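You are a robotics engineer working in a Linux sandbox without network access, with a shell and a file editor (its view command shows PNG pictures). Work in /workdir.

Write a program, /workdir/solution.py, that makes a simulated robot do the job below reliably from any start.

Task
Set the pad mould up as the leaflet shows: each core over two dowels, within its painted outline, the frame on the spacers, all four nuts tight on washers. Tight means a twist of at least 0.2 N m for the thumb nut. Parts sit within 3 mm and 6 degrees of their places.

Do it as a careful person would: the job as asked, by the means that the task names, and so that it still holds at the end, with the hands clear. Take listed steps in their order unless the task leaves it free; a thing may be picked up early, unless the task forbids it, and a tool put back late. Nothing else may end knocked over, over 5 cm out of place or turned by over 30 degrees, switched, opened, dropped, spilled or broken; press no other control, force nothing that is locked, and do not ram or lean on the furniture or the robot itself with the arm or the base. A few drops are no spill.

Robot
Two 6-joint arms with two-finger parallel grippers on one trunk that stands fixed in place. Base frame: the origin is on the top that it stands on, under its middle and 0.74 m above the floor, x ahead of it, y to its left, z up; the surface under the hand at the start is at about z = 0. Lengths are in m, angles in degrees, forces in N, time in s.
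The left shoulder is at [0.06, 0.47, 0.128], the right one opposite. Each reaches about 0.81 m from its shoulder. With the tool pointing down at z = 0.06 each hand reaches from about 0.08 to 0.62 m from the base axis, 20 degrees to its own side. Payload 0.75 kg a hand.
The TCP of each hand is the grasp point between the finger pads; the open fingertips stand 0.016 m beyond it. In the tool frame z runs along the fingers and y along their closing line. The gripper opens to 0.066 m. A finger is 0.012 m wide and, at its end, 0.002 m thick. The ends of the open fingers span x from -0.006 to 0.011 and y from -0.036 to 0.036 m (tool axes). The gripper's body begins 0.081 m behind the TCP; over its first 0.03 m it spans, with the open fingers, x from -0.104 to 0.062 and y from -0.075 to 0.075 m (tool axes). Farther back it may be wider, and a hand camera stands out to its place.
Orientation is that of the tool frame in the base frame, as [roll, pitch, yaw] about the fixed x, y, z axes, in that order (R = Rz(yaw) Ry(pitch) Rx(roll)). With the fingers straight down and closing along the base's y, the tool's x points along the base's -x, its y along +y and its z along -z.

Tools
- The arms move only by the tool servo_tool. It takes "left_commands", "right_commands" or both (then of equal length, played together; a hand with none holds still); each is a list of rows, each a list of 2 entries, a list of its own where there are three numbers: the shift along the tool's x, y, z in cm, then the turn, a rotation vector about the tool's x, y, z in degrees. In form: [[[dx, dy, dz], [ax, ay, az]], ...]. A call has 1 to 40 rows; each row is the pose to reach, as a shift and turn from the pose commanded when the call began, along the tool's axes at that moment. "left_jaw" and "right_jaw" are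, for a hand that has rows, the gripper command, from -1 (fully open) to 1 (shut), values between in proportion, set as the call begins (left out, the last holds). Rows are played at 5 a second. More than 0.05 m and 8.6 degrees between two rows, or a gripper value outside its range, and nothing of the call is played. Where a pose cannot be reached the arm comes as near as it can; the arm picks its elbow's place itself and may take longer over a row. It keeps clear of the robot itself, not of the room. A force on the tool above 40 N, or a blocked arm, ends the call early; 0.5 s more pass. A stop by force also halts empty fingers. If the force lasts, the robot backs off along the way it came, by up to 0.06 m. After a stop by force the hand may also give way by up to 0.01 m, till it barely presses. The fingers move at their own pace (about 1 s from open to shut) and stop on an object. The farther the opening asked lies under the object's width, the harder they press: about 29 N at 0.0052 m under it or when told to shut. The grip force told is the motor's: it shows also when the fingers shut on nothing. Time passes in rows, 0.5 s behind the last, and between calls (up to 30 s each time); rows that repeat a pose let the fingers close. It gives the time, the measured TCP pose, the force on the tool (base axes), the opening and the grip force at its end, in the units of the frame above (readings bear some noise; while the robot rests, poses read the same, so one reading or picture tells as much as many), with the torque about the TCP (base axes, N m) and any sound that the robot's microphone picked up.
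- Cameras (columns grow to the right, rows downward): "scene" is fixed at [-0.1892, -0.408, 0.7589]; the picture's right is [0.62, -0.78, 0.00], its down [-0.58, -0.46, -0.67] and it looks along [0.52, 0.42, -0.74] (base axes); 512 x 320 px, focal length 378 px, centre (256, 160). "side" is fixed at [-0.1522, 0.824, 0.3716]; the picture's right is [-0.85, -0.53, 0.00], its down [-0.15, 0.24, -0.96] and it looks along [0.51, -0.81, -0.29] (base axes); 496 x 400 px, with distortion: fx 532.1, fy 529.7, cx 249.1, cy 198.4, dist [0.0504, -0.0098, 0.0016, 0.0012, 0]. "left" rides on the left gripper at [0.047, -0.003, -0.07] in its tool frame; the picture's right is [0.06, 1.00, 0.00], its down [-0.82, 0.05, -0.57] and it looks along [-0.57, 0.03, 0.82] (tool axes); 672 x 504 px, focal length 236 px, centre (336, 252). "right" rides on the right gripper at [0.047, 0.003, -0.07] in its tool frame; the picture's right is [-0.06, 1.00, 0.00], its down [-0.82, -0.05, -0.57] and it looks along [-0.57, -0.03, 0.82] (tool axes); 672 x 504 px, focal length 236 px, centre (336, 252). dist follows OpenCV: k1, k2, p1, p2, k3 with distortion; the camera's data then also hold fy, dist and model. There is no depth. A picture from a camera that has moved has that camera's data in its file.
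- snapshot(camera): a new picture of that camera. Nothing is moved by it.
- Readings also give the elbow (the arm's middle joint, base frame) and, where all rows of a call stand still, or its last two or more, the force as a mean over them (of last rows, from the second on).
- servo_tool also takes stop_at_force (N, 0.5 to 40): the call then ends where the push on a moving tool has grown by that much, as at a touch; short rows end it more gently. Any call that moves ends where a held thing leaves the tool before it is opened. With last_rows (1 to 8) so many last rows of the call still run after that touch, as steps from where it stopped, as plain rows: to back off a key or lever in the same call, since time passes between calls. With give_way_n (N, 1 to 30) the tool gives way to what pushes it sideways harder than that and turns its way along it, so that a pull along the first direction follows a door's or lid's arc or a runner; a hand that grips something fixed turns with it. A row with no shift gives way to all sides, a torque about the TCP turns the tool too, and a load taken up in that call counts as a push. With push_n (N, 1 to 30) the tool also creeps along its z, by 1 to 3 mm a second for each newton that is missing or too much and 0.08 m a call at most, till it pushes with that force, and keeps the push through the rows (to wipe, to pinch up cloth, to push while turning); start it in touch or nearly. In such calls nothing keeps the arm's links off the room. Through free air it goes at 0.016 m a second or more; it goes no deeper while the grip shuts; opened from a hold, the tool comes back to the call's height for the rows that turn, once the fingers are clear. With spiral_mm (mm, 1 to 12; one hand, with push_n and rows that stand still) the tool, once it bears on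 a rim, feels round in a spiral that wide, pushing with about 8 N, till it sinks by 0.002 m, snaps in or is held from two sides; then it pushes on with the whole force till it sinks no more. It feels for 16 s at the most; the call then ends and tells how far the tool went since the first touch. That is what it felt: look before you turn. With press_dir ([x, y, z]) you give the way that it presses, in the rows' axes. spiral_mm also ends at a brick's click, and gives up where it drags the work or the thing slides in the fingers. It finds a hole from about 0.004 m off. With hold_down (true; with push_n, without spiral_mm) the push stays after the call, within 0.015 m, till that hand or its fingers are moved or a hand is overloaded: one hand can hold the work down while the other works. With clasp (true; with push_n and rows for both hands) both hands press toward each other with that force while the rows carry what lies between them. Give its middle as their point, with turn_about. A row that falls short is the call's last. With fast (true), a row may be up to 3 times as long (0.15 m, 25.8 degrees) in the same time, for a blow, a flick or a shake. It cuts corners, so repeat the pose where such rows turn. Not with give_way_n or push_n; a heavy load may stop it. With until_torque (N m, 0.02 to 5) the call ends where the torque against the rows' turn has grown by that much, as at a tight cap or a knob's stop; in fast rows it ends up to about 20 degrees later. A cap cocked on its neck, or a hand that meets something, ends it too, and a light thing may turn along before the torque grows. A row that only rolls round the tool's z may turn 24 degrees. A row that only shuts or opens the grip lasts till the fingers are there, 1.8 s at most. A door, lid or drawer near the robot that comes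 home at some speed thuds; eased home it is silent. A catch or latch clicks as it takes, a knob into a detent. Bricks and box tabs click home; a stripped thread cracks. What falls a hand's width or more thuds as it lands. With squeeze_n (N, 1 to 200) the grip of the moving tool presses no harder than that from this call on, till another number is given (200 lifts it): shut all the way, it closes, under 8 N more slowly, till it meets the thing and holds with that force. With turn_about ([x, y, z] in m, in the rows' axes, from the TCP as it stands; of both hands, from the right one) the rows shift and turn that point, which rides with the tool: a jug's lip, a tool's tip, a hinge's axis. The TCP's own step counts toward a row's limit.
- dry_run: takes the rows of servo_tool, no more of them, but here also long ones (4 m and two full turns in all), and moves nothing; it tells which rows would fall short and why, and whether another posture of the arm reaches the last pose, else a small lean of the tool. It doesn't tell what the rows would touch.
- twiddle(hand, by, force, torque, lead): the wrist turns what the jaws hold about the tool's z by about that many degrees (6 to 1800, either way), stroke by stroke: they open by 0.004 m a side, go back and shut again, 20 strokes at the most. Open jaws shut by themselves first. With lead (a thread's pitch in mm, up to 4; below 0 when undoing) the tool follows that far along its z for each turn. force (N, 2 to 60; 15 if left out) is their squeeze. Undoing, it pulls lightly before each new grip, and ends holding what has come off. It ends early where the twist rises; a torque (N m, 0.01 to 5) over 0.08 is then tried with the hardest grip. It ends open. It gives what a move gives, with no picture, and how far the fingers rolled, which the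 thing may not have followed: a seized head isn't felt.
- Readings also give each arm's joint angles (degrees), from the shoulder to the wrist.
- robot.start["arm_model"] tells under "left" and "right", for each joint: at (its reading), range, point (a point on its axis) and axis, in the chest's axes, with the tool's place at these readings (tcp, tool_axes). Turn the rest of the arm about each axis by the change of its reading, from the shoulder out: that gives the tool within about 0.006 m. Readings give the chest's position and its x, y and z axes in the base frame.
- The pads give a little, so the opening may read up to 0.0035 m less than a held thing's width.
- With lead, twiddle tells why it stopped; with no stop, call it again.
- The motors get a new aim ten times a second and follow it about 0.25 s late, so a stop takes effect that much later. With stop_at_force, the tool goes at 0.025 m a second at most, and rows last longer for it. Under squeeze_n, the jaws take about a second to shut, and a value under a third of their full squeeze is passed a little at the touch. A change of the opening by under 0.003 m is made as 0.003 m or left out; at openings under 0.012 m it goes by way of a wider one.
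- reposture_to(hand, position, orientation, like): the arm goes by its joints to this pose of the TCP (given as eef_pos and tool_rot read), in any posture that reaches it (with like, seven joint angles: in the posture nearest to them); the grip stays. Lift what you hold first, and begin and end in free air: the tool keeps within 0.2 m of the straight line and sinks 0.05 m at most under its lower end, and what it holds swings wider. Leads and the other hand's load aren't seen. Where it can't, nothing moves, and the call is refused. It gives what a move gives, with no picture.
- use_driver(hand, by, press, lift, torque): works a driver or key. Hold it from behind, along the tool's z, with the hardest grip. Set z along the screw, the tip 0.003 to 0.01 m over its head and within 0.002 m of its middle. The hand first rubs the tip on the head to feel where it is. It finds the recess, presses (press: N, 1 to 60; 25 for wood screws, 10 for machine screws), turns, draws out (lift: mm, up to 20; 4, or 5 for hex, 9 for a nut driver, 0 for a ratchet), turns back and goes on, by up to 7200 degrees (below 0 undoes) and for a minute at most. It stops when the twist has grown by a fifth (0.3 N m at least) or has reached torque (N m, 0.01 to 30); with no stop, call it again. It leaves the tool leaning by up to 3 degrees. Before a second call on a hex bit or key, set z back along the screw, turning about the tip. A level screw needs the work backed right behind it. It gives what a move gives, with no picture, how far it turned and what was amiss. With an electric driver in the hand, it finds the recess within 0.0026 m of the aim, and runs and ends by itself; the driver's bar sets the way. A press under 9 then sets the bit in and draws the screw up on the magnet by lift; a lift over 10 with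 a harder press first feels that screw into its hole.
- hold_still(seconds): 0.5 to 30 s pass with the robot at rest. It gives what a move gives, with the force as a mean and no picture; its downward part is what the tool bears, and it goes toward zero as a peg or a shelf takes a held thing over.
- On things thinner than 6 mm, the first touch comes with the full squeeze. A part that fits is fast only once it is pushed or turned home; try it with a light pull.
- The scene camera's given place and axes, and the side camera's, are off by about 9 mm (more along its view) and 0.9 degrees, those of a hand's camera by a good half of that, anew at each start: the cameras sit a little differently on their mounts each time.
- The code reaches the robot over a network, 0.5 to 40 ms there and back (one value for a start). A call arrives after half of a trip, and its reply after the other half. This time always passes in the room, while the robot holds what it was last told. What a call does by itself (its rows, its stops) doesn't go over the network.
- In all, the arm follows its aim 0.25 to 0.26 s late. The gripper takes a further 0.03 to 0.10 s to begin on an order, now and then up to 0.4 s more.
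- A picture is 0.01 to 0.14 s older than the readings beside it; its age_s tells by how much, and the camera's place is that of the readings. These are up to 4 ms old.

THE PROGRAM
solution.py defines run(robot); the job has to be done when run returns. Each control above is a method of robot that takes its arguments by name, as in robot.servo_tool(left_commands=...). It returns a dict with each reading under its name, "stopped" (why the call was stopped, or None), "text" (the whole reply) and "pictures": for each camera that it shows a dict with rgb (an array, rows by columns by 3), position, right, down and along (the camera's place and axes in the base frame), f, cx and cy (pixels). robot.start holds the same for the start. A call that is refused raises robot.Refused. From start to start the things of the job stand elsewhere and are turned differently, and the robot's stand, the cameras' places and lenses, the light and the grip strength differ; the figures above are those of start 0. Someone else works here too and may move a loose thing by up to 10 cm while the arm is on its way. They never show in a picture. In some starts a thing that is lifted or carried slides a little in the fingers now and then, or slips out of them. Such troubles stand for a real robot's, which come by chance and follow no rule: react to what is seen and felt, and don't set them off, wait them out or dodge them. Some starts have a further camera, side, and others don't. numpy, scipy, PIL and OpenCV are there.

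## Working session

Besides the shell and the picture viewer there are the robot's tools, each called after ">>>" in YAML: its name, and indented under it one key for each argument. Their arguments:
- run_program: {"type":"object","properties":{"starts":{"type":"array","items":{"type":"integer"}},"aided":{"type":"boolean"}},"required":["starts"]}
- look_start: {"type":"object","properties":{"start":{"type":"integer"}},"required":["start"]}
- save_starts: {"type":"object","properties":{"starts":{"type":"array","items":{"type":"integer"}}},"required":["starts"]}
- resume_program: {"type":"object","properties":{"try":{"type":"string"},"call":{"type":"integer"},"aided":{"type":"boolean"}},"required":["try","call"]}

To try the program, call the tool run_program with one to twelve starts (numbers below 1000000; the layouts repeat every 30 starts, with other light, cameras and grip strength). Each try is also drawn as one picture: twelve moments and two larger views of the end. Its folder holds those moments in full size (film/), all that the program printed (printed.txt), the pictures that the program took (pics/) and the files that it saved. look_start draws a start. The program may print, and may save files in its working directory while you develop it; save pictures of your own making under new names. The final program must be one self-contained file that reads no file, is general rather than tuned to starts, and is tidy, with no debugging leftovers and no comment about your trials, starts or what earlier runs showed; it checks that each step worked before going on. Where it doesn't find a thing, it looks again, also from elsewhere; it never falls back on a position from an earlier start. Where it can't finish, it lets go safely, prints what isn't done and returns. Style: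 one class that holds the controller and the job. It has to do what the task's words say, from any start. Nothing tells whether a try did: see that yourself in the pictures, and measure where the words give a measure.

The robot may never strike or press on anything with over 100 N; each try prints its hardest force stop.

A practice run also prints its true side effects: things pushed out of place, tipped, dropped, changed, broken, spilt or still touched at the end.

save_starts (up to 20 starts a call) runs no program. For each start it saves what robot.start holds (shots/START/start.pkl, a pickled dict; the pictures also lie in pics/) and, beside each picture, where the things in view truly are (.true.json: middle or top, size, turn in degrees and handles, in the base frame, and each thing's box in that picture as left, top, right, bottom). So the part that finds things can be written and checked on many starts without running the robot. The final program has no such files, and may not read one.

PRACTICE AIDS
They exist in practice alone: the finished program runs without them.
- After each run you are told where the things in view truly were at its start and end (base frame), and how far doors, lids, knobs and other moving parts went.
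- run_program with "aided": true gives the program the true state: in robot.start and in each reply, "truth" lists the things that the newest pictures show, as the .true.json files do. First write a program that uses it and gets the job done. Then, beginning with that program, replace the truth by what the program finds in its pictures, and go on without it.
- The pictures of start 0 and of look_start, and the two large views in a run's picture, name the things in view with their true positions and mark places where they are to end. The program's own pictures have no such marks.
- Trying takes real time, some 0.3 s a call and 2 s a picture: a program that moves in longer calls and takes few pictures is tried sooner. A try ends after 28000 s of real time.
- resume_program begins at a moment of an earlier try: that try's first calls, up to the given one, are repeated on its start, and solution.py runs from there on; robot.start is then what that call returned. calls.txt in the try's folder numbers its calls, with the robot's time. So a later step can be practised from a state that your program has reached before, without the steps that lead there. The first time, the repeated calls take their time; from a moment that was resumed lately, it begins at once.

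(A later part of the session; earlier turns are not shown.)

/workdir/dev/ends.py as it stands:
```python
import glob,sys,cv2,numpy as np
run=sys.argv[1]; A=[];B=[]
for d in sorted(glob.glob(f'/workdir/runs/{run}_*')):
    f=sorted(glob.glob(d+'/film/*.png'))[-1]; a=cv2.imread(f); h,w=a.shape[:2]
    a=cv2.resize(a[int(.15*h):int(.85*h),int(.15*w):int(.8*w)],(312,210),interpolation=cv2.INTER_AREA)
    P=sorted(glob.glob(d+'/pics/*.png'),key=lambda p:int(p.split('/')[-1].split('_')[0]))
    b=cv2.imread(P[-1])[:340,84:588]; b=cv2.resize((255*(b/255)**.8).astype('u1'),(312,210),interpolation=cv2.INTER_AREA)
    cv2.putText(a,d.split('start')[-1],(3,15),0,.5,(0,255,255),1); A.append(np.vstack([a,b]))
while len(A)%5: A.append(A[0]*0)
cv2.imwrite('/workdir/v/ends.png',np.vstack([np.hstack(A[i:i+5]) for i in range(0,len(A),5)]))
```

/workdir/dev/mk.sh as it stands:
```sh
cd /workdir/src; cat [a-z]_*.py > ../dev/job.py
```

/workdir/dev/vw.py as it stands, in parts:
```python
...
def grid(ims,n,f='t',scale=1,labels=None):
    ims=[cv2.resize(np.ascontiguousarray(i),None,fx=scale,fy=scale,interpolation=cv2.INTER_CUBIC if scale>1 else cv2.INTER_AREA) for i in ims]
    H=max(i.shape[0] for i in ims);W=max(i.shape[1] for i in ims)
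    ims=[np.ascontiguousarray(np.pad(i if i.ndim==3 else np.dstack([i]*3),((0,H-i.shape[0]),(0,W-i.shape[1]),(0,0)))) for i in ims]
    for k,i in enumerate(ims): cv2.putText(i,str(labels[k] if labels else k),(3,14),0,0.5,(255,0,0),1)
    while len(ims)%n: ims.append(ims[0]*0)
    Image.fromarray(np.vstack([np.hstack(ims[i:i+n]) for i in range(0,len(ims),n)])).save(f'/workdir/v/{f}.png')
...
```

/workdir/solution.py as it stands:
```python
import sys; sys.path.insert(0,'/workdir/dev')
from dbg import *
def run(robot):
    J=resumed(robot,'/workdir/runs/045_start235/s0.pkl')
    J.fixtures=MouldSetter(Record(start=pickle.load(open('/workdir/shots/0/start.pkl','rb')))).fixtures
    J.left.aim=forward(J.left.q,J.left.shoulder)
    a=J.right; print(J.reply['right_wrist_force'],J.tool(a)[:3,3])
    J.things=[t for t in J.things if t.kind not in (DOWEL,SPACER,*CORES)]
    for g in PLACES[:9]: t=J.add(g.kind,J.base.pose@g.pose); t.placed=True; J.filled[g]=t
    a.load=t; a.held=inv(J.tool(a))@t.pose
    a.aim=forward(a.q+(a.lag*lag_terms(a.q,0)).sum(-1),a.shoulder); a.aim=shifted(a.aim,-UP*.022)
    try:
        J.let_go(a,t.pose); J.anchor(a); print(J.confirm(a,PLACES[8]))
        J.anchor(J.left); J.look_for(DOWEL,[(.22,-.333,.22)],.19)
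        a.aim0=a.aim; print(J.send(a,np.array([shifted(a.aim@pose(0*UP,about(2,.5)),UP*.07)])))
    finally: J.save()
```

```bash
cd /workdir && sh dev/mk.sh && python3 dev/final.py | grep -v "self$\|__init__\|def run" ; cp dev/final_solution.py dev/final_051.py && cp dev/final_051.py solution.py
```

```text
1820 lines; long: []
```

>>> run_program:
  starts: [240,243,245,247,248,249,250,251,253,265]

```text
start 240: the program ran to its end; ended at 2228 s after 1251 calls; force stops 0; side effects: none; picture: runs/051_start240/film.png
truly, at the start (base frame, m): mould base middle [0.347, 0.07, 0.029], turned -15.0 degrees; left pad core middle [0.269, 0.271, 0.026], turned -7.0 degrees; right pad core middle [0.263, 0.403, 0.026], turned -132.0 degrees; clamp frame middle [0.403, 0.362, 0.032], turned -88.0 degrees; dowel pin middle [0.489, -0.063, 0.014], turned 48.0 degrees; spacer sleeve middle [0.39, -0.061, 0.01], turned 51.0 degrees; thick washer middle [0.323, -0.099, 0.018], turned 90.0 degrees; dowel pin middle [0.467, -0.25, 0.022], turned 172.0 degrees; spacer sleeve middle [0.372, -0.17, 0.014], turned -10.0 degrees; thick washer middle [0.323, -0.153, 0.018], turned 90.0 degrees; dowel pin middle [0.328, -0.312, 0.005], turned 0.0 degrees; spacer sleeve middle [0.508, -0.209, 0.008], turned 104.0 degrees; thick washer middle [0.323, -0.207, 0.018], turned 90.0 degrees; dowel pin middle [0.497, -0.136, 0.014], turned 52.0 degrees; spacer sleeve middle [0.415, -0.243, 0.014], turned 110.0 degrees; thick washer middle [0.323, -0.261, 0.018], turned 90.0 degrees
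truly, at the end (base frame, m): mould base middle [0.346, 0.071, 0.029], turned -16.0 degrees; left pad core middle [0.3, 0.083, 0.038], turned -16.0 degrees; right pad core middle [0.392, 0.058, 0.038], turned -16.0 degrees; clamp frame middle [0.345, 0.071, 0.055], turned -16.0 degrees; dowel pin middle [0.307, 0.107, 0.021], turned 63.0 degrees; spacer sleeve middle [0.457, 0.091, 0.026], turned -158.0 degrees; thick washer middle [0.458, 0.09, 0.04], turned 140.0 degrees; dowel pin middle [0.398, 0.081, 0.021], turned -172.0 degrees; spacer sleeve middle [0.234, 0.05, 0.026], turned 84.0 degrees; thick washer middle [0.262, 0.146, 0.04], turned 108.0 degrees; spacer sleeve middle [0.262, 0.147, 0.026], turned -99.0 degrees; thick washer middle [0.234, 0.051, 0.04], turned -163.0 degrees; dowel pin middle [0.298, 0.066, 0.021], turned 129.0 degrees; spacer sleeve middle [0.43, -0.006, 0.026], turned 122.0 degrees; thick washer middle [0.43, -0.006, 0.04], turned 79.0 degrees; thumb nut middle [0.234, 0.051, 0.05], turned 170.0 degrees
The mould is set up.

start 243: the program ran to its end; ended at 2179 s after 1187 calls; force stops 0; side effects: none; picture: runs/051_start243/film.png
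truly, at the start (base frame, m): mould base middle [0.277, 0.097, 0.029], turned -40.0 degrees; left pad core middle [0.202, 0.317, 0.026], turned -32.0 degrees; right pad core middle [0.221, 0.454, 0.026], turned 0.0 degrees; clamp frame middle [0.359, 0.387, 0.032], turned -90.0 degrees; dowel pin middle [0.191, -0.056, 0.005], turned 178.0 degrees; spacer sleeve middle [0.33, -0.083, 0.014], turned 80.0 degrees; thick washer middle [0.273, -0.099, 0.018], turned 90.0 degrees; dowel pin middle [0.376, -0.23, 0.022], turned 168.0 degrees; spacer sleeve middle [0.366, -0.299, 0.006], turned -69.0 degrees; thick washer middle [0.273, -0.153, 0.018], turned 90.0 degrees; dowel pin middle [0.32, -0.194, 0.022], turned 104.0 degrees; spacer sleeve middle [0.318, -0.156, 0.014], turned 54.0 degrees; thick washer middle [0.273, -0.207, 0.018], turned 90.0 degrees; dowel pin middle [0.436, -0.18, 0.022], turned -87.0 degrees; spacer sleeve middle [0.427, -0.262, 0.014], turned 7.0 degrees; thick washer middle [0.273, -0.261, 0.018], turned 90.0 degrees
truly, at the end (base frame, m): mould base middle [0.277, 0.097, 0.029], turned -40.0 degrees; left pad core middle [0.24, 0.129, 0.038], turned -40.0 degrees; right pad core middle [0.313, 0.066, 0.038], turned -40.0 degrees; clamp frame middle [0.276, 0.097, 0.055], turned -40.0 degrees; dowel pin middle [0.3, 0.055, 0.021], turned 17.0 degrees; spacer sleeve middle [0.166, 0.125, 0.026], turned -24.0 degrees; thick washer middle [0.166, 0.124, 0.04], turned -2.0 degrees; dowel pin middle [0.328, 0.086, 0.021], turned 179.0 degrees; spacer sleeve middle [0.23, 0.201, 0.026], turned 89.0 degrees; thick washer middle [0.387, 0.07, 0.04], turned 101.0 degrees; dowel pin middle [0.231, 0.112, 0.021], turned 141.0 degrees; spacer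 sleeve middle [0.387, 0.07, 0.026], turned 103.0 degrees; thick washer middle [0.323, -0.007, 0.04], turned -4.0 degrees; dowel pin middle [0.256, 0.146, 0.021], turned -54.0 degrees; spacer sleeve middle [0.323, -0.007, 0.026], turned -14.0 degrees; thick washer middle [0.23, 0.201, 0.04], turned -77.0 degrees
The mould is set up.

start 245: the program ran to its end; ended at 2181 s after 1265 calls; force stops 0; side effects: none; picture: runs/051_start245/film.png
truly, at the start (base frame, m): mould base middle [0.244, 0.013, 0.029], turned 167.0 degrees; left pad core middle [0.276, 0.219, 0.026], turned -178.0 degrees; right pad core middle [0.245, 0.381, 0.026], turned -107.0 degrees; clamp frame middle [0.411, 0.293, 0.032], turned -88.0 degrees; dowel pin middle [0.427, -0.362, 0.022], turned -101.0 degrees; spacer sleeve middle [0.387, -0.199, 0.014], turned 90.0 degrees; thick washer middle [0.323, -0.199, 0.018], turned 90.0 degrees; dowel pin middle [0.465, -0.289, 0.022], turned -149.0 degrees; spacer sleeve middle [0.39, -0.287, 0.014], turned 90.0 degrees; thick washer middle [0.323, -0.253, 0.018], turned 90.0 degrees; dowel pin middle [0.499, -0.171, 0.014], turned 27.0 degrees; spacer sleeve middle [0.475, -0.204, 0.014], turned -171.0 degrees; thick washer middle [0.323, -0.307, 0.018], turned 90.0 degrees; dowel pin middle [0.467, -0.332, 0.022], turned -144.0 degrees; spacer sleeve middle [0.486, -0.243, 0.014], turned -93.0 degrees; thick washer middle [0.323, -0.361, 0.018], turned 90.0 degrees
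truly, at the end (base frame, m): mould base middle [0.244, 0.012, 0.029], turned 168.0 degrees; left pad core middle [0.291, 0.003, 0.038], turned 167.0 degrees; right pad core middle [0.197, 0.023, 0.038], turned 168.0 degrees; clamp frame middle [0.244, 0.013, 0.055], turned 167.0 degrees; dowel pin middle [0.285, -0.021, 0.021], turned -114.0 degrees; spacer sleeve middle [0.354, 0.039, 0.026], turned 83.0 degrees; thick washer middle [0.133, -0.015, 0.04], turned -132.0 degrees; dowel pin middle [0.204, 0.04, 0.021], turned -64.0 degrees; spacer sleeve middle [0.133, -0.015, 0.026], turned 62.0 degrees; thick washer middle [0.354, 0.039, 0.04], turned 79.0 degrees; dowel pin middle [0.193, -0.001, 0.021], turned 158.0 degrees; spacer sleeve middle [0.332, -0.059, 0.026], turned -171.0 degrees; thick washer middle [0.155, 0.083, 0.04], turned -96.0 degrees; dowel pin middle [0.292, 0.02, 0.021], turned -81.0 degrees; spacer sleeve middle [0.156, 0.083, 0.026], turned 12.0 degrees; thick washer middle [0.333, -0.058, 0.04], turned 55.0 degrees
The mould is set up.

start 247: the program ran to its end; ended at 2147 s after 1182 calls; force stops 0; side effects: none; picture: runs/051_start247/film.png
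truly, at the start (base frame, m): mould base middle [0.234, 0.088, 0.029], turned -84.0 degrees; left pad core middle [0.204, 0.283, 0.026], turned 2.0 degrees; right pad core middle [0.221, 0.456, 0.026], turned -2.0 degrees; clamp frame middle [0.357, 0.385, 0.032], turned -92.0 degrees; dowel pin middle [0.456, -0.187, 0.005], turned -90.0 degrees; spacer sleeve middle [0.379, -0.028, 0.006], turned 44.0 degrees; thick washer middle [0.273, -0.099, 0.018], turned 90.0 degrees; dowel pin middle [0.302, -0.203, 0.022], turned -94.0 degrees; spacer sleeve middle [0.433, -0.267, 0.014], turned 142.0 degrees; thick washer middle [0.273, -0.153, 0.018], turned 90.0 degrees; dowel pin middle [0.436, -0.214, 0.022], turned -11.0 degrees; spacer sleeve middle [0.449, -0.153, 0.01], turned 97.0 degrees; thick washer middle [0.273, -0.207, 0.018], turned 90.0 degrees; dowel pin middle [0.424, -0.083, 0.022], turned 67.0 degrees; spacer sleeve middle [0.369, -0.177, 0.014], turned -11.0 degrees; thick washer middle [0.273, -0.261, 0.018], turned 90.0 degrees
truly, at the end (base frame, m): mould base middle [0.234, 0.088, 0.029], turned -84.0 degrees; left pad core middle [0.228, 0.136, 0.038], turned -84.0 degrees; right pad core middle [0.239, 0.041, 0.038], turned -84.0 degrees; clamp frame middle [0.234, 0.088, 0.055], turned -84.0 degrees; spacer sleeve middle [0.173, 0.184, 0.026], turned -75.0 degrees; thick washer middle [0.173, 0.184, 0.04], turned -31.0 degrees; dowel pin middle [0.262, 0.044, 0.021], turned -127.0 degrees; spacer sleeve middle [0.195, -0.019, 0.026], turned 94.0 degrees; thick washer middle [0.294, -0.008, 0.04], turned 7.0 degrees; dowel pin middle [0.253, 0.138, 0.021], turned 70.0 degrees; spacer sleeve middle [0.272, 0.195, 0.026], turned -95.0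 degrees; thick washer middle [0.194, -0.019, 0.04], turned 11.0 degrees; dowel pin middle [0.211, 0.131, 0.021], turned 142.0 degrees; spacer sleeve middle [0.295, -0.008, 0.026], turned -92.0 degrees; thick washer middle [0.273, 0.195, 0.04], turned 131.0 degrees; thumb nut middle [0.173, 0.184, 0.05], turned -73.0 degrees
The mould is set up.

start 248: the program ran to its end; ended at 2346 s after 1323 calls; force stops 0; side effects: none; picture: runs/051_start248/film.png
truly, at the start (base frame, m): mould base middle [0.345, 0.101, 0.029], turned 20.0 degrees; left pad core middle [0.23, 0.291, 0.026], turned -73.0 degrees; right pad core middle [0.24, 0.431, 0.026], turned -116.0 degrees; clamp frame middle [0.409, 0.375, 0.032], turned -90.0 degrees; dowel pin middle [0.393, -0.197, 0.022], turned -150.0 degrees; spacer sleeve middle [0.409, -0.054, 0.008], turned 174.0 degrees; thick washer middle [0.323, -0.099, 0.018], turned 90.0 degrees; dowel pin middle [0.455, -0.177, 0.022], turned 78.0 degrees; spacer sleeve middle [0.435, -0.268, 0.014], turned 81.0 degrees; thick washer middle [0.323, -0.153, 0.018], turned 90.0 degrees; dowel pin middle [0.307, -0.06, 0.014], turned 110.0 degrees; spacer sleeve middle [0.372, -0.256, 0.014], turned -84.0 degrees; thick washer middle [0.323, -0.207, 0.018], turned 90.0 degrees; dowel pin middle [0.485, -0.14, 0.022], turned -110.0 degrees; spacer sleeve middle [0.509, -0.285, 0.008], turned -101.0 degrees; thick washer middle [0.323, -0.261, 0.018], turned 90.0 degrees
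truly, at the end (base frame, m): mould base middle [0.345, 0.103, 0.029], turned 21.0 degrees; left pad core middle [0.299, 0.086, 0.038], turned 20.0 degrees; right pad core middle [0.39, 0.12, 0.038], turned 20.0 degrees; clamp frame middle [0.346, 0.104, 0.055], turned 21.0 degrees; dowel pin middle [0.309, 0.07, 0.021], turned 33.0 degrees; spacer sleeve middle [0.233, 0.113, 0.026], turned -77.0 degrees; thick washer middle [0.423, 0.185, 0.04], turned 164.0 degrees; dowel pin middle [0.394, 0.102, 0.021], turned 45.0 degrees; spacer sleeve middle [0.423, 0.185, 0.026], turned -138.0 degrees; thick washer middle [0.459, 0.092, 0.04], turned 123.0 degrees; dowel pin middle [0.293, 0.109, 0.021], turned 34.0 degrees; spacer sleeve middle [0.267, 0.02, 0.026], turned 58.0 degrees; thick washer middle [0.232, 0.114, 0.04], turned 162.0 degrees; dowel pin middle [0.381, 0.142, 0.021], turned -7.0 degrees; spacer sleeve middle [0.458, 0.091, 0.026], turned 102.0 degrees; thick washer middle [0.268, 0.02, 0.04], turned -137.0 degrees
Trying again: the washer can't be put there as it is held.
Trying again: the washer can't be put there as it is held.
Trying again: the left arm stopped: stopped in row 5 (left hand): the held thing left the tool; the commanded pose is now the measured one.
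The mould is set up.

start 249: the program ran to its end; ended at 2272 s after 1198 calls; force stops 0; side effects: none; picture: runs/051_start249/film.png
truly, at the start (base frame, m): mould base middle [0.325, 0.104, 0.029], turned -39.0 degrees; left pad core middle [0.246, 0.325, 0.026], turned -18.0 degrees; right pad core middle [0.269, 0.481, 0.026], turned -132.0 degrees; clamp frame middle [0.407, 0.395, 0.032], turned -90.0 degrees; dowel pin middle [0.417, -0.228, 0.022], turned -2.0 degrees; spacer sleeve middle [0.421, -0.127, 0.014], turned -46.0 degrees; thick washer middle [0.319, -0.092, 0.018], turned 92.0 degrees; dowel pin middle [0.39, -0.266, 0.022], turned 22.0 degrees; spacer sleeve middle [0.363, -0.233, 0.014], turned -128.0 degrees; thick washer middle [0.32, -0.146, 0.018], turned 92.0 degrees; dowel pin middle [0.404, -0.298, 0.014], turned 153.0 degrees; spacer sleeve middle [0.399, -0.179, 0.014], turned 145.0 degrees; thick washer middle [0.322, -0.2, 0.018], turned 92.0 degrees; dowel pin middle [0.5, -0.074, 0.005], turned -91.0 degrees; spacer sleeve middle [0.486, -0.193, 0.014], turned 145.0 degrees; thick washer middle [0.323, -0.254, 0.018], turned 92.0 degrees
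truly, at the end (base frame, m): mould base middle [0.325, 0.104, 0.029], turned -39.0 degrees; left pad core middle [0.288, 0.135, 0.038], turned -40.0 degrees; right pad core middle [0.362, 0.073, 0.038], turned -40.0 degrees; clamp frame middle [0.324, 0.104, 0.055], turned -39.0 degrees; dowel pin middle [0.304, 0.152, 0.021], turned 8.0 degrees; spacer sleeve middle [0.278, 0.208, 0.026], turned -167.0 degrees; thick washer middle [0.215, 0.13, 0.04], turned -15.0 degrees; dowel pin middle [0.279, 0.119, 0.021], turned 78.0 degrees; spacer sleeve middle [0.214, 0.129, 0.026], turned -51.0 degrees; thick washer middle [0.435, 0.078, 0.04], turned 131.0 degrees; dowel pin middle [0.377, 0.093, 0.021], turned 151.0 degrees; spacer sleeve middle [0.435, 0.078, 0.026], turned -121.0 degrees; thick washer middle [0.278, 0.208, 0.04], turned -104.0 degrees; dowel pin middle [0.348, 0.062, 0.021], turned -57.0 degrees; spacer sleeve middle [0.372, 0.001, 0.026], turned 99.0 degrees; thick washer middle [0.372, 0.0, 0.04], turned 9.0 degrees
The mould is set up.

start 250: the program ran to its end; ended at 2258 s after 1288 calls; force stops 0; side effects: none; picture: runs/051_start250/film.png
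truly, at the start (base frame, m): mould base middle [0.321, 0.122, 0.029], turned -167.0 degrees; left pad core middle [0.269, 0.325, 0.026], turned -179.0 degrees; right pad core middle [0.258, 0.444, 0.026], turned 106.0 degrees; clamp frame middle [0.405, 0.395, 0.032], turned -89.0 degrees; dowel pin middle [0.498, -0.062, 0.014], turned -95.0 degrees; spacer sleeve middle [0.393, -0.005, 0.006], turned 29.0 degrees; thick washer middle [0.323, -0.099, 0.018], turned 90.0 degrees; dowel pin middle [0.292, -0.053, 0.005], turned 180.0 degrees; spacer sleeve middle [0.387, -0.153, 0.014], turned 90.0 degrees; thick washer middle [0.323, -0.153, 0.018], turned 90.0 degrees; dowel pin middle [0.478, -0.26, 0.022], turned -162.0 degrees; spacer sleeve middle [0.211, -0.081, 0.009], turned 27.0 degrees; thick washer middle [0.323, -0.207, 0.018], turned 90.0 degrees; dowel pin middle [0.468, -0.19, 0.022], turned 84.0 degrees; spacer sleeve middle [0.484, -0.16, 0.014], turned 18.0 degrees; thick washer middle [0.323, -0.261, 0.018], turned 90.0 degrees
truly, at the end (base frame, m): mould base middle [0.321, 0.122, 0.029], turned -166.0 degrees; left pad core middle [0.367, 0.134, 0.038], turned -167.0 degrees; right pad core middle [0.273, 0.11, 0.038], turned -167.0 degrees; clamp frame middle [0.32, 0.122, 0.055], turned -166.0 degrees; dowel pin middle [0.28, 0.088, 0.021], turned -55.0 degrees; thick washer middle [0.408, 0.194, 0.04], turned 170.0 degrees; dowel pin middle [0.272, 0.129, 0.021], turned -113.0 degrees; spacer sleeve middle [0.233, 0.049, 0.026], turned -124.0 degrees; thick washer middle [0.233, 0.05, 0.04], turned -157.0 degrees; spacer sleeve middle [0.431, 0.097, 0.026], turned -84.0 degrees; thick washer middle [0.21, 0.147, 0.04], turned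 142.0 degrees; thick washer middle [0.431, 0.098, 0.04], turned 144.0 degrees; thumb nut middle [0.21, 0.147, 0.05], turned 137.0 degrees; thumb nut middle [0.408, 0.195, 0.05], turned -31.0 degrees; thumb nut middle [0.432, 0.097, 0.05], turned 146.0 degrees; thumb nut middle [0.233, 0.05, 0.05], turned 151.0 degrees
Trying again: the thumb nut isn't where it was.
The mould is set up.

start 251: the program ran to its end; ended at 2192 s after 1194 calls; force stops 0; side effects: none; picture: runs/051_start251/film.png
truly, at the start (base frame, m): mould base middle [0.29, 0.106, 0.029], turned -93.0 degrees; left pad core middle [0.262, 0.292, 0.026], turned -94.0 degrees; right pad core middle [0.262, 0.49, 0.026], turned 135.0 degrees; clamp frame middle [0.415, 0.407, 0.032], turned -89.0 degrees; dowel pin middle [0.473, -0.288, 0.022], turned 140.0 degrees; spacer sleeve middle [0.311, -0.049, 0.006], turned -175.0 degrees; thick washer middle [0.323, -0.099, 0.018], turned 90.0 degrees; dowel pin middle [0.355, -0.251, 0.022], turned -165.0 degrees; spacer sleeve middle [0.394, -0.298, 0.01], turned 132.0 degrees; thick washer middle [0.323, -0.153, 0.018], turned 90.0 degrees; dowel pin middle [0.418, -0.147, 0.022], turned 134.0 degrees; spacer sleeve middle [0.421, -0.181, 0.014], turned -32.0 degrees; thick washer middle [0.323, -0.207, 0.018], turned 90.0 degrees; dowel pin middle [0.463, -0.172, 0.022], turned -115.0 degrees; spacer sleeve middle [0.46, -0.13, 0.014], turned -51.0 degrees; thick washer middle [0.323, -0.261, 0.018], turned 90.0 degrees
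truly, at the end (base frame, m): mould base middle [0.29, 0.107, 0.029], turned -93.0 degrees; left pad core middle [0.292, 0.156, 0.038], turned -93.0 degrees; right pad core middle [0.288, 0.058, 0.038], turned -93.0 degrees; clamp frame middle [0.29, 0.107, 0.055], turned -93.0 degrees; dowel pin middle [0.312, 0.058, 0.021], turned 96.0 degrees; spacer sleeve middle [0.245, 0.212, 0.026], turned -11.0 degrees; thick washer middle [0.246, 0.211, 0.04], turned -145.0 degrees; dowel pin middle [0.317, 0.153, 0.021], turned 24.0 degrees; spacer sleeve middle [0.346, 0.206, 0.026], turned -10.0 degrees; thick washer middle [0.234, 0.008, 0.04], turned -149.0 degrees; dowel pin middle [0.274, 0.153, 0.021], turned 151.0 degrees; spacer sleeve middle [0.334, 0.002, 0.026], turned -57.0 degrees; thick washer middle [0.346, 0.206, 0.04], turned -133.0 degrees; dowel pin middle [0.27, 0.062, 0.021], turned -25.0 degrees; spacer sleeve middle [0.234, 0.007, 0.026], turned 79.0 degrees; thick washer middle [0.334, 0.002, 0.04], turned 21.0 degrees
Trying again: the right arm stopped: stopped in row 6 (right hand): the held thing left the tool; the commanded pose is now the measured one.
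Trying again: the left arm stopped: stopped in row 7 (left hand): the held thing left the tool; the commanded pose is now the measured one.
The mould is set up.

start 253: the program ran to its end; ended at 2025 s after 1089 calls; force stops 0; side effects: none; picture: runs/051_start253/film.png
truly, at the start (base frame, m): mould base middle [0.243, 0.038, 0.029], turned -109.0 degrees; left pad core middle [0.264, 0.229, 0.026], turned -87.0 degrees; right pad core middle [0.248, 0.32, 0.026], turned -109.0 degrees; clamp frame middle [0.407, 0.345, 0.032], turned -90.0 degrees; dowel pin middle [0.479, -0.252, 0.022], turned -6.0 degrees; spacer sleeve middle [0.36, -0.159, 0.014], turned 149.0 degrees; thick washer middle [0.323, -0.149, 0.018], turned 90.0 degrees; dowel pin middle [0.422, -0.325, 0.022], turned 73.0 degrees; spacer sleeve middle [0.267, -0.196, 0.014], turned 23.0 degrees; thick washer middle [0.323, -0.203, 0.018], turned 90.0 degrees; dowel pin middle [0.478, -0.209, 0.022], turned -105.0 degrees; spacer sleeve middle [0.486, -0.166, 0.014], turned -12.0 degrees; thick washer middle [0.323, -0.257, 0.018], turned 90.0 degrees; dowel pin middle [0.481, -0.113, 0.014], turned 167.0 degrees; spacer sleeve middle [0.243, -0.125, 0.014], turned 30.0 degrees; thick washer middle [0.323, -0.311, 0.018], turned 90.0 degrees
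truly, at the end (base frame, m): mould base middle [0.243, 0.038, 0.029], turned -109.0 degrees; left pad core middle [0.258, 0.083, 0.038], turned -110.0 degrees; right pad core middle [0.227, -0.008, 0.038], turned -109.0 degrees; clamp frame middle [0.242, 0.039, 0.055], turned -109.0 degrees; dowel pin middle [0.25, -0.015, 0.021], turned -45.0 degrees; spacer sleeve middle [0.256, -0.076, 0.026], turned 97.0 degrees; thick washer middle [0.23, 0.15, 0.04], turned 119.0 degrees; dowel pin middle [0.241, 0.086, 0.021], turned 155.0 degrees; spacer sleeve middle [0.323, 0.117, 0.026], turned -9.0 degrees; thick washer middle [0.162, -0.042, 0.04], turned -155.0 degrees; dowel pin middle [0.211, 0.001, 0.021], turned 74.0 degrees; spacer sleeve middle [0.162, -0.042, 0.026], turned 148.0 degrees; thick washer middle [0.324, 0.118, 0.04], turned 138.0 degrees; dowel pin middle [0.281, 0.074, 0.021], turned -176.0 degrees; spacer sleeve middle [0.229, 0.15, 0.026], turned -158.0 degrees; thick washer middle [0.256, -0.075, 0.04], turned 20.0 degrees
Trying again: the spacer isn't where it was.
The mould is set up.

start 265: the program ran to its end; ended at 2270 s after 1195 calls; force stops 0; side effects: none; picture: runs/051_start265/film.png
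truly, at the start (base frame, m): mould base middle [0.268, 0.086, 0.029], turned -1.0 degrees; left pad core middle [0.265, 0.28, 0.026], turned 179.0 degrees; right pad core middle [0.236, 0.406, 0.026], turned -140.0 degrees; clamp frame middle [0.406, 0.32, 0.032], turned 95.0 degrees; dowel pin middle [0.272, -0.111, 0.014], turned 108.0 degrees; spacer sleeve middle [0.38, -0.07, 0.006], turned 102.0 degrees; thick washer middle [0.323, -0.149, 0.018], turned 90.0 degrees; dowel pin middle [0.487, -0.133, 0.022], turned 15.0 degrees; spacer sleeve middle [0.487, -0.349, 0.01], turned 96.0 degrees; thick washer middle [0.323, -0.203, 0.018], turned 90.0 degrees; dowel pin middle [0.468, -0.286, 0.022], turned -136.0 degrees; spacer sleeve middle [0.471, -0.236, 0.014], turned -179.0 degrees; thick washer middle [0.323, -0.257, 0.018], turned 90.0 degrees; dowel pin middle [0.507, -0.199, 0.005], turned 89.0 degrees; spacer sleeve middle [0.464, -0.164, 0.014], turned -32.0 degrees; thick washer middle [0.323, -0.311, 0.018], turned 90.0 degrees
truly, at the end (base frame, m): mould base middle [0.268, 0.086, 0.029], turned -1.0 degrees; left pad core middle [0.22, 0.088, 0.038], turned -1.0 degrees; right pad core middle [0.315, 0.086, 0.038], turned -1.0 degrees; clamp frame middle [0.268, 0.086, 0.055], turned -1.0 degrees; dowel pin middle [0.221, 0.111, 0.021], turned 26.0 degrees; spacer sleeve middle [0.165, 0.039, 0.026], turned 31.0 degrees; thick washer middle [0.368, 0.034, 0.04], turned 75.0 degrees; dowel pin middle [0.222, 0.069, 0.021], turned 133.0 degrees; thick washer middle [0.165, 0.039, 0.04], turned -156.0 degrees; dowel pin middle [0.315, 0.11, 0.021], turned -106.0 degrees; spacer sleeve middle [0.371, 0.134, 0.026], turned -99.0 degrees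; thick washer middle [0.167, 0.138, 0.04], turned 157.0 degrees; dowel pin middle [0.312, 0.068, 0.021], turned 64.0 degrees; spacer sleeve middle [0.368, 0.034, 0.026], turned -126.0 degrees; thick washer middle [0.371, 0.134, 0.04], turned -173.0 degrees; thumb nut middle [0.165, 0.038, 0.05], turned -142.0 degrees
The mould is set up.
```

```bash
cd /workdir && python3 dev/ends.py 051
```

```text
(no output)
```

View /workdir/v/ends.png

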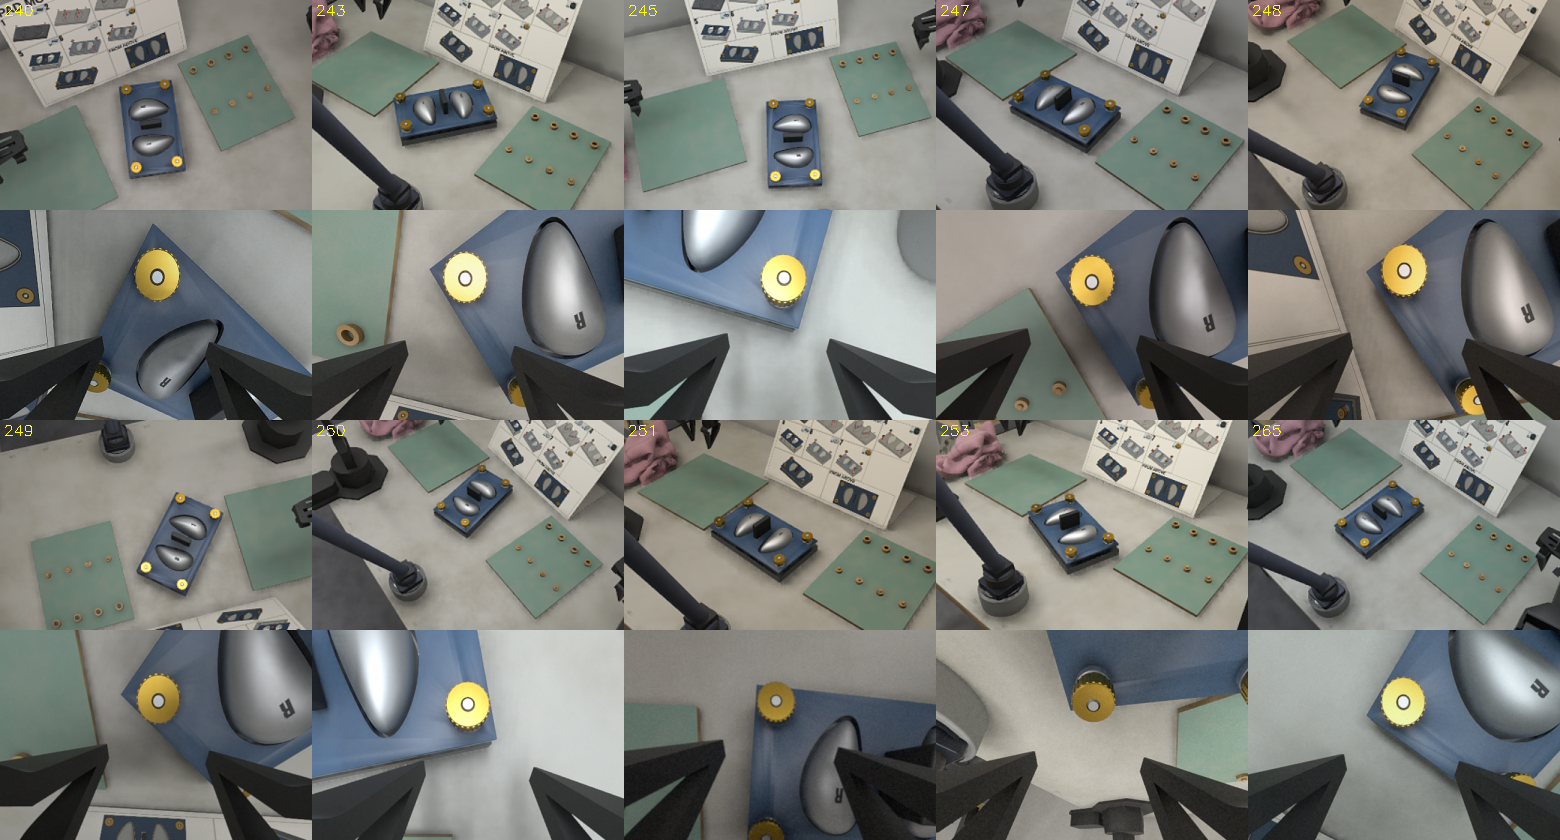

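```bash
cd /workdir/dev && cat ends.py | head -30; ls ../runs/051_start247/film | tail -3; cat > r10.py <<'E'
from ld import *
import glob
im=cv2.imread('/workdir/v/ends.png')[...,::-1]
ims=[]
for (x,y) in ((1065,112),(1400,92),(765,540),(1380,520)):
    c=im[y-60:y+60,x-75:x+75]; ims.append((255*(cv2.resize(c,None,fx=3,fy=3,interpolation=cv2.INTER_CUBIC)/255)**.55).astype(np.uint8))
grid(ims,2,'t',labels=['247','248','251','265'])
E
python3 r10.py
```

```text
import glob,sys,cv2,numpy as np
run=sys.argv[1]; A=[];B=[]
for d in sorted(glob.glob(f'/workdir/runs/{run}_*')):
    f=sorted(glob.glob(d+'/film/*.png'))[-1]; a=cv2.imread(f); h,w=a.shape[:2]
    a=cv2.resize(a[int(.15*h):int(.85*h),int(.15*w):int(.8*w)],(312,210),interpolation=cv2.INTER_AREA)
    P=sorted(glob.glob(d+'/pics/*.png'),key=lambda p:int(p.split('/')[-1].split('_')[0]))
    b=cv2.imread(P[-1])[:340,84:588]; b=cv2.resize((255*(b/255)**.8).astype('u1'),(312,210),interpolation=cv2.INTER_AREA)
    cv2.putText(a,d.split('start')[-1],(3,15),0,.5,(0,255,255),1); A.append(np.vstack([a,b]))
while len(A)%5: A.append(A[0]*0)
cv2.imwrite('/workdir/v/ends.png',np.vstack([np.hstack(A[i:i+5]) for i in range(0,len(A),5)]))
09_1455s.png
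10_1803s.png
11_2147s.png
```

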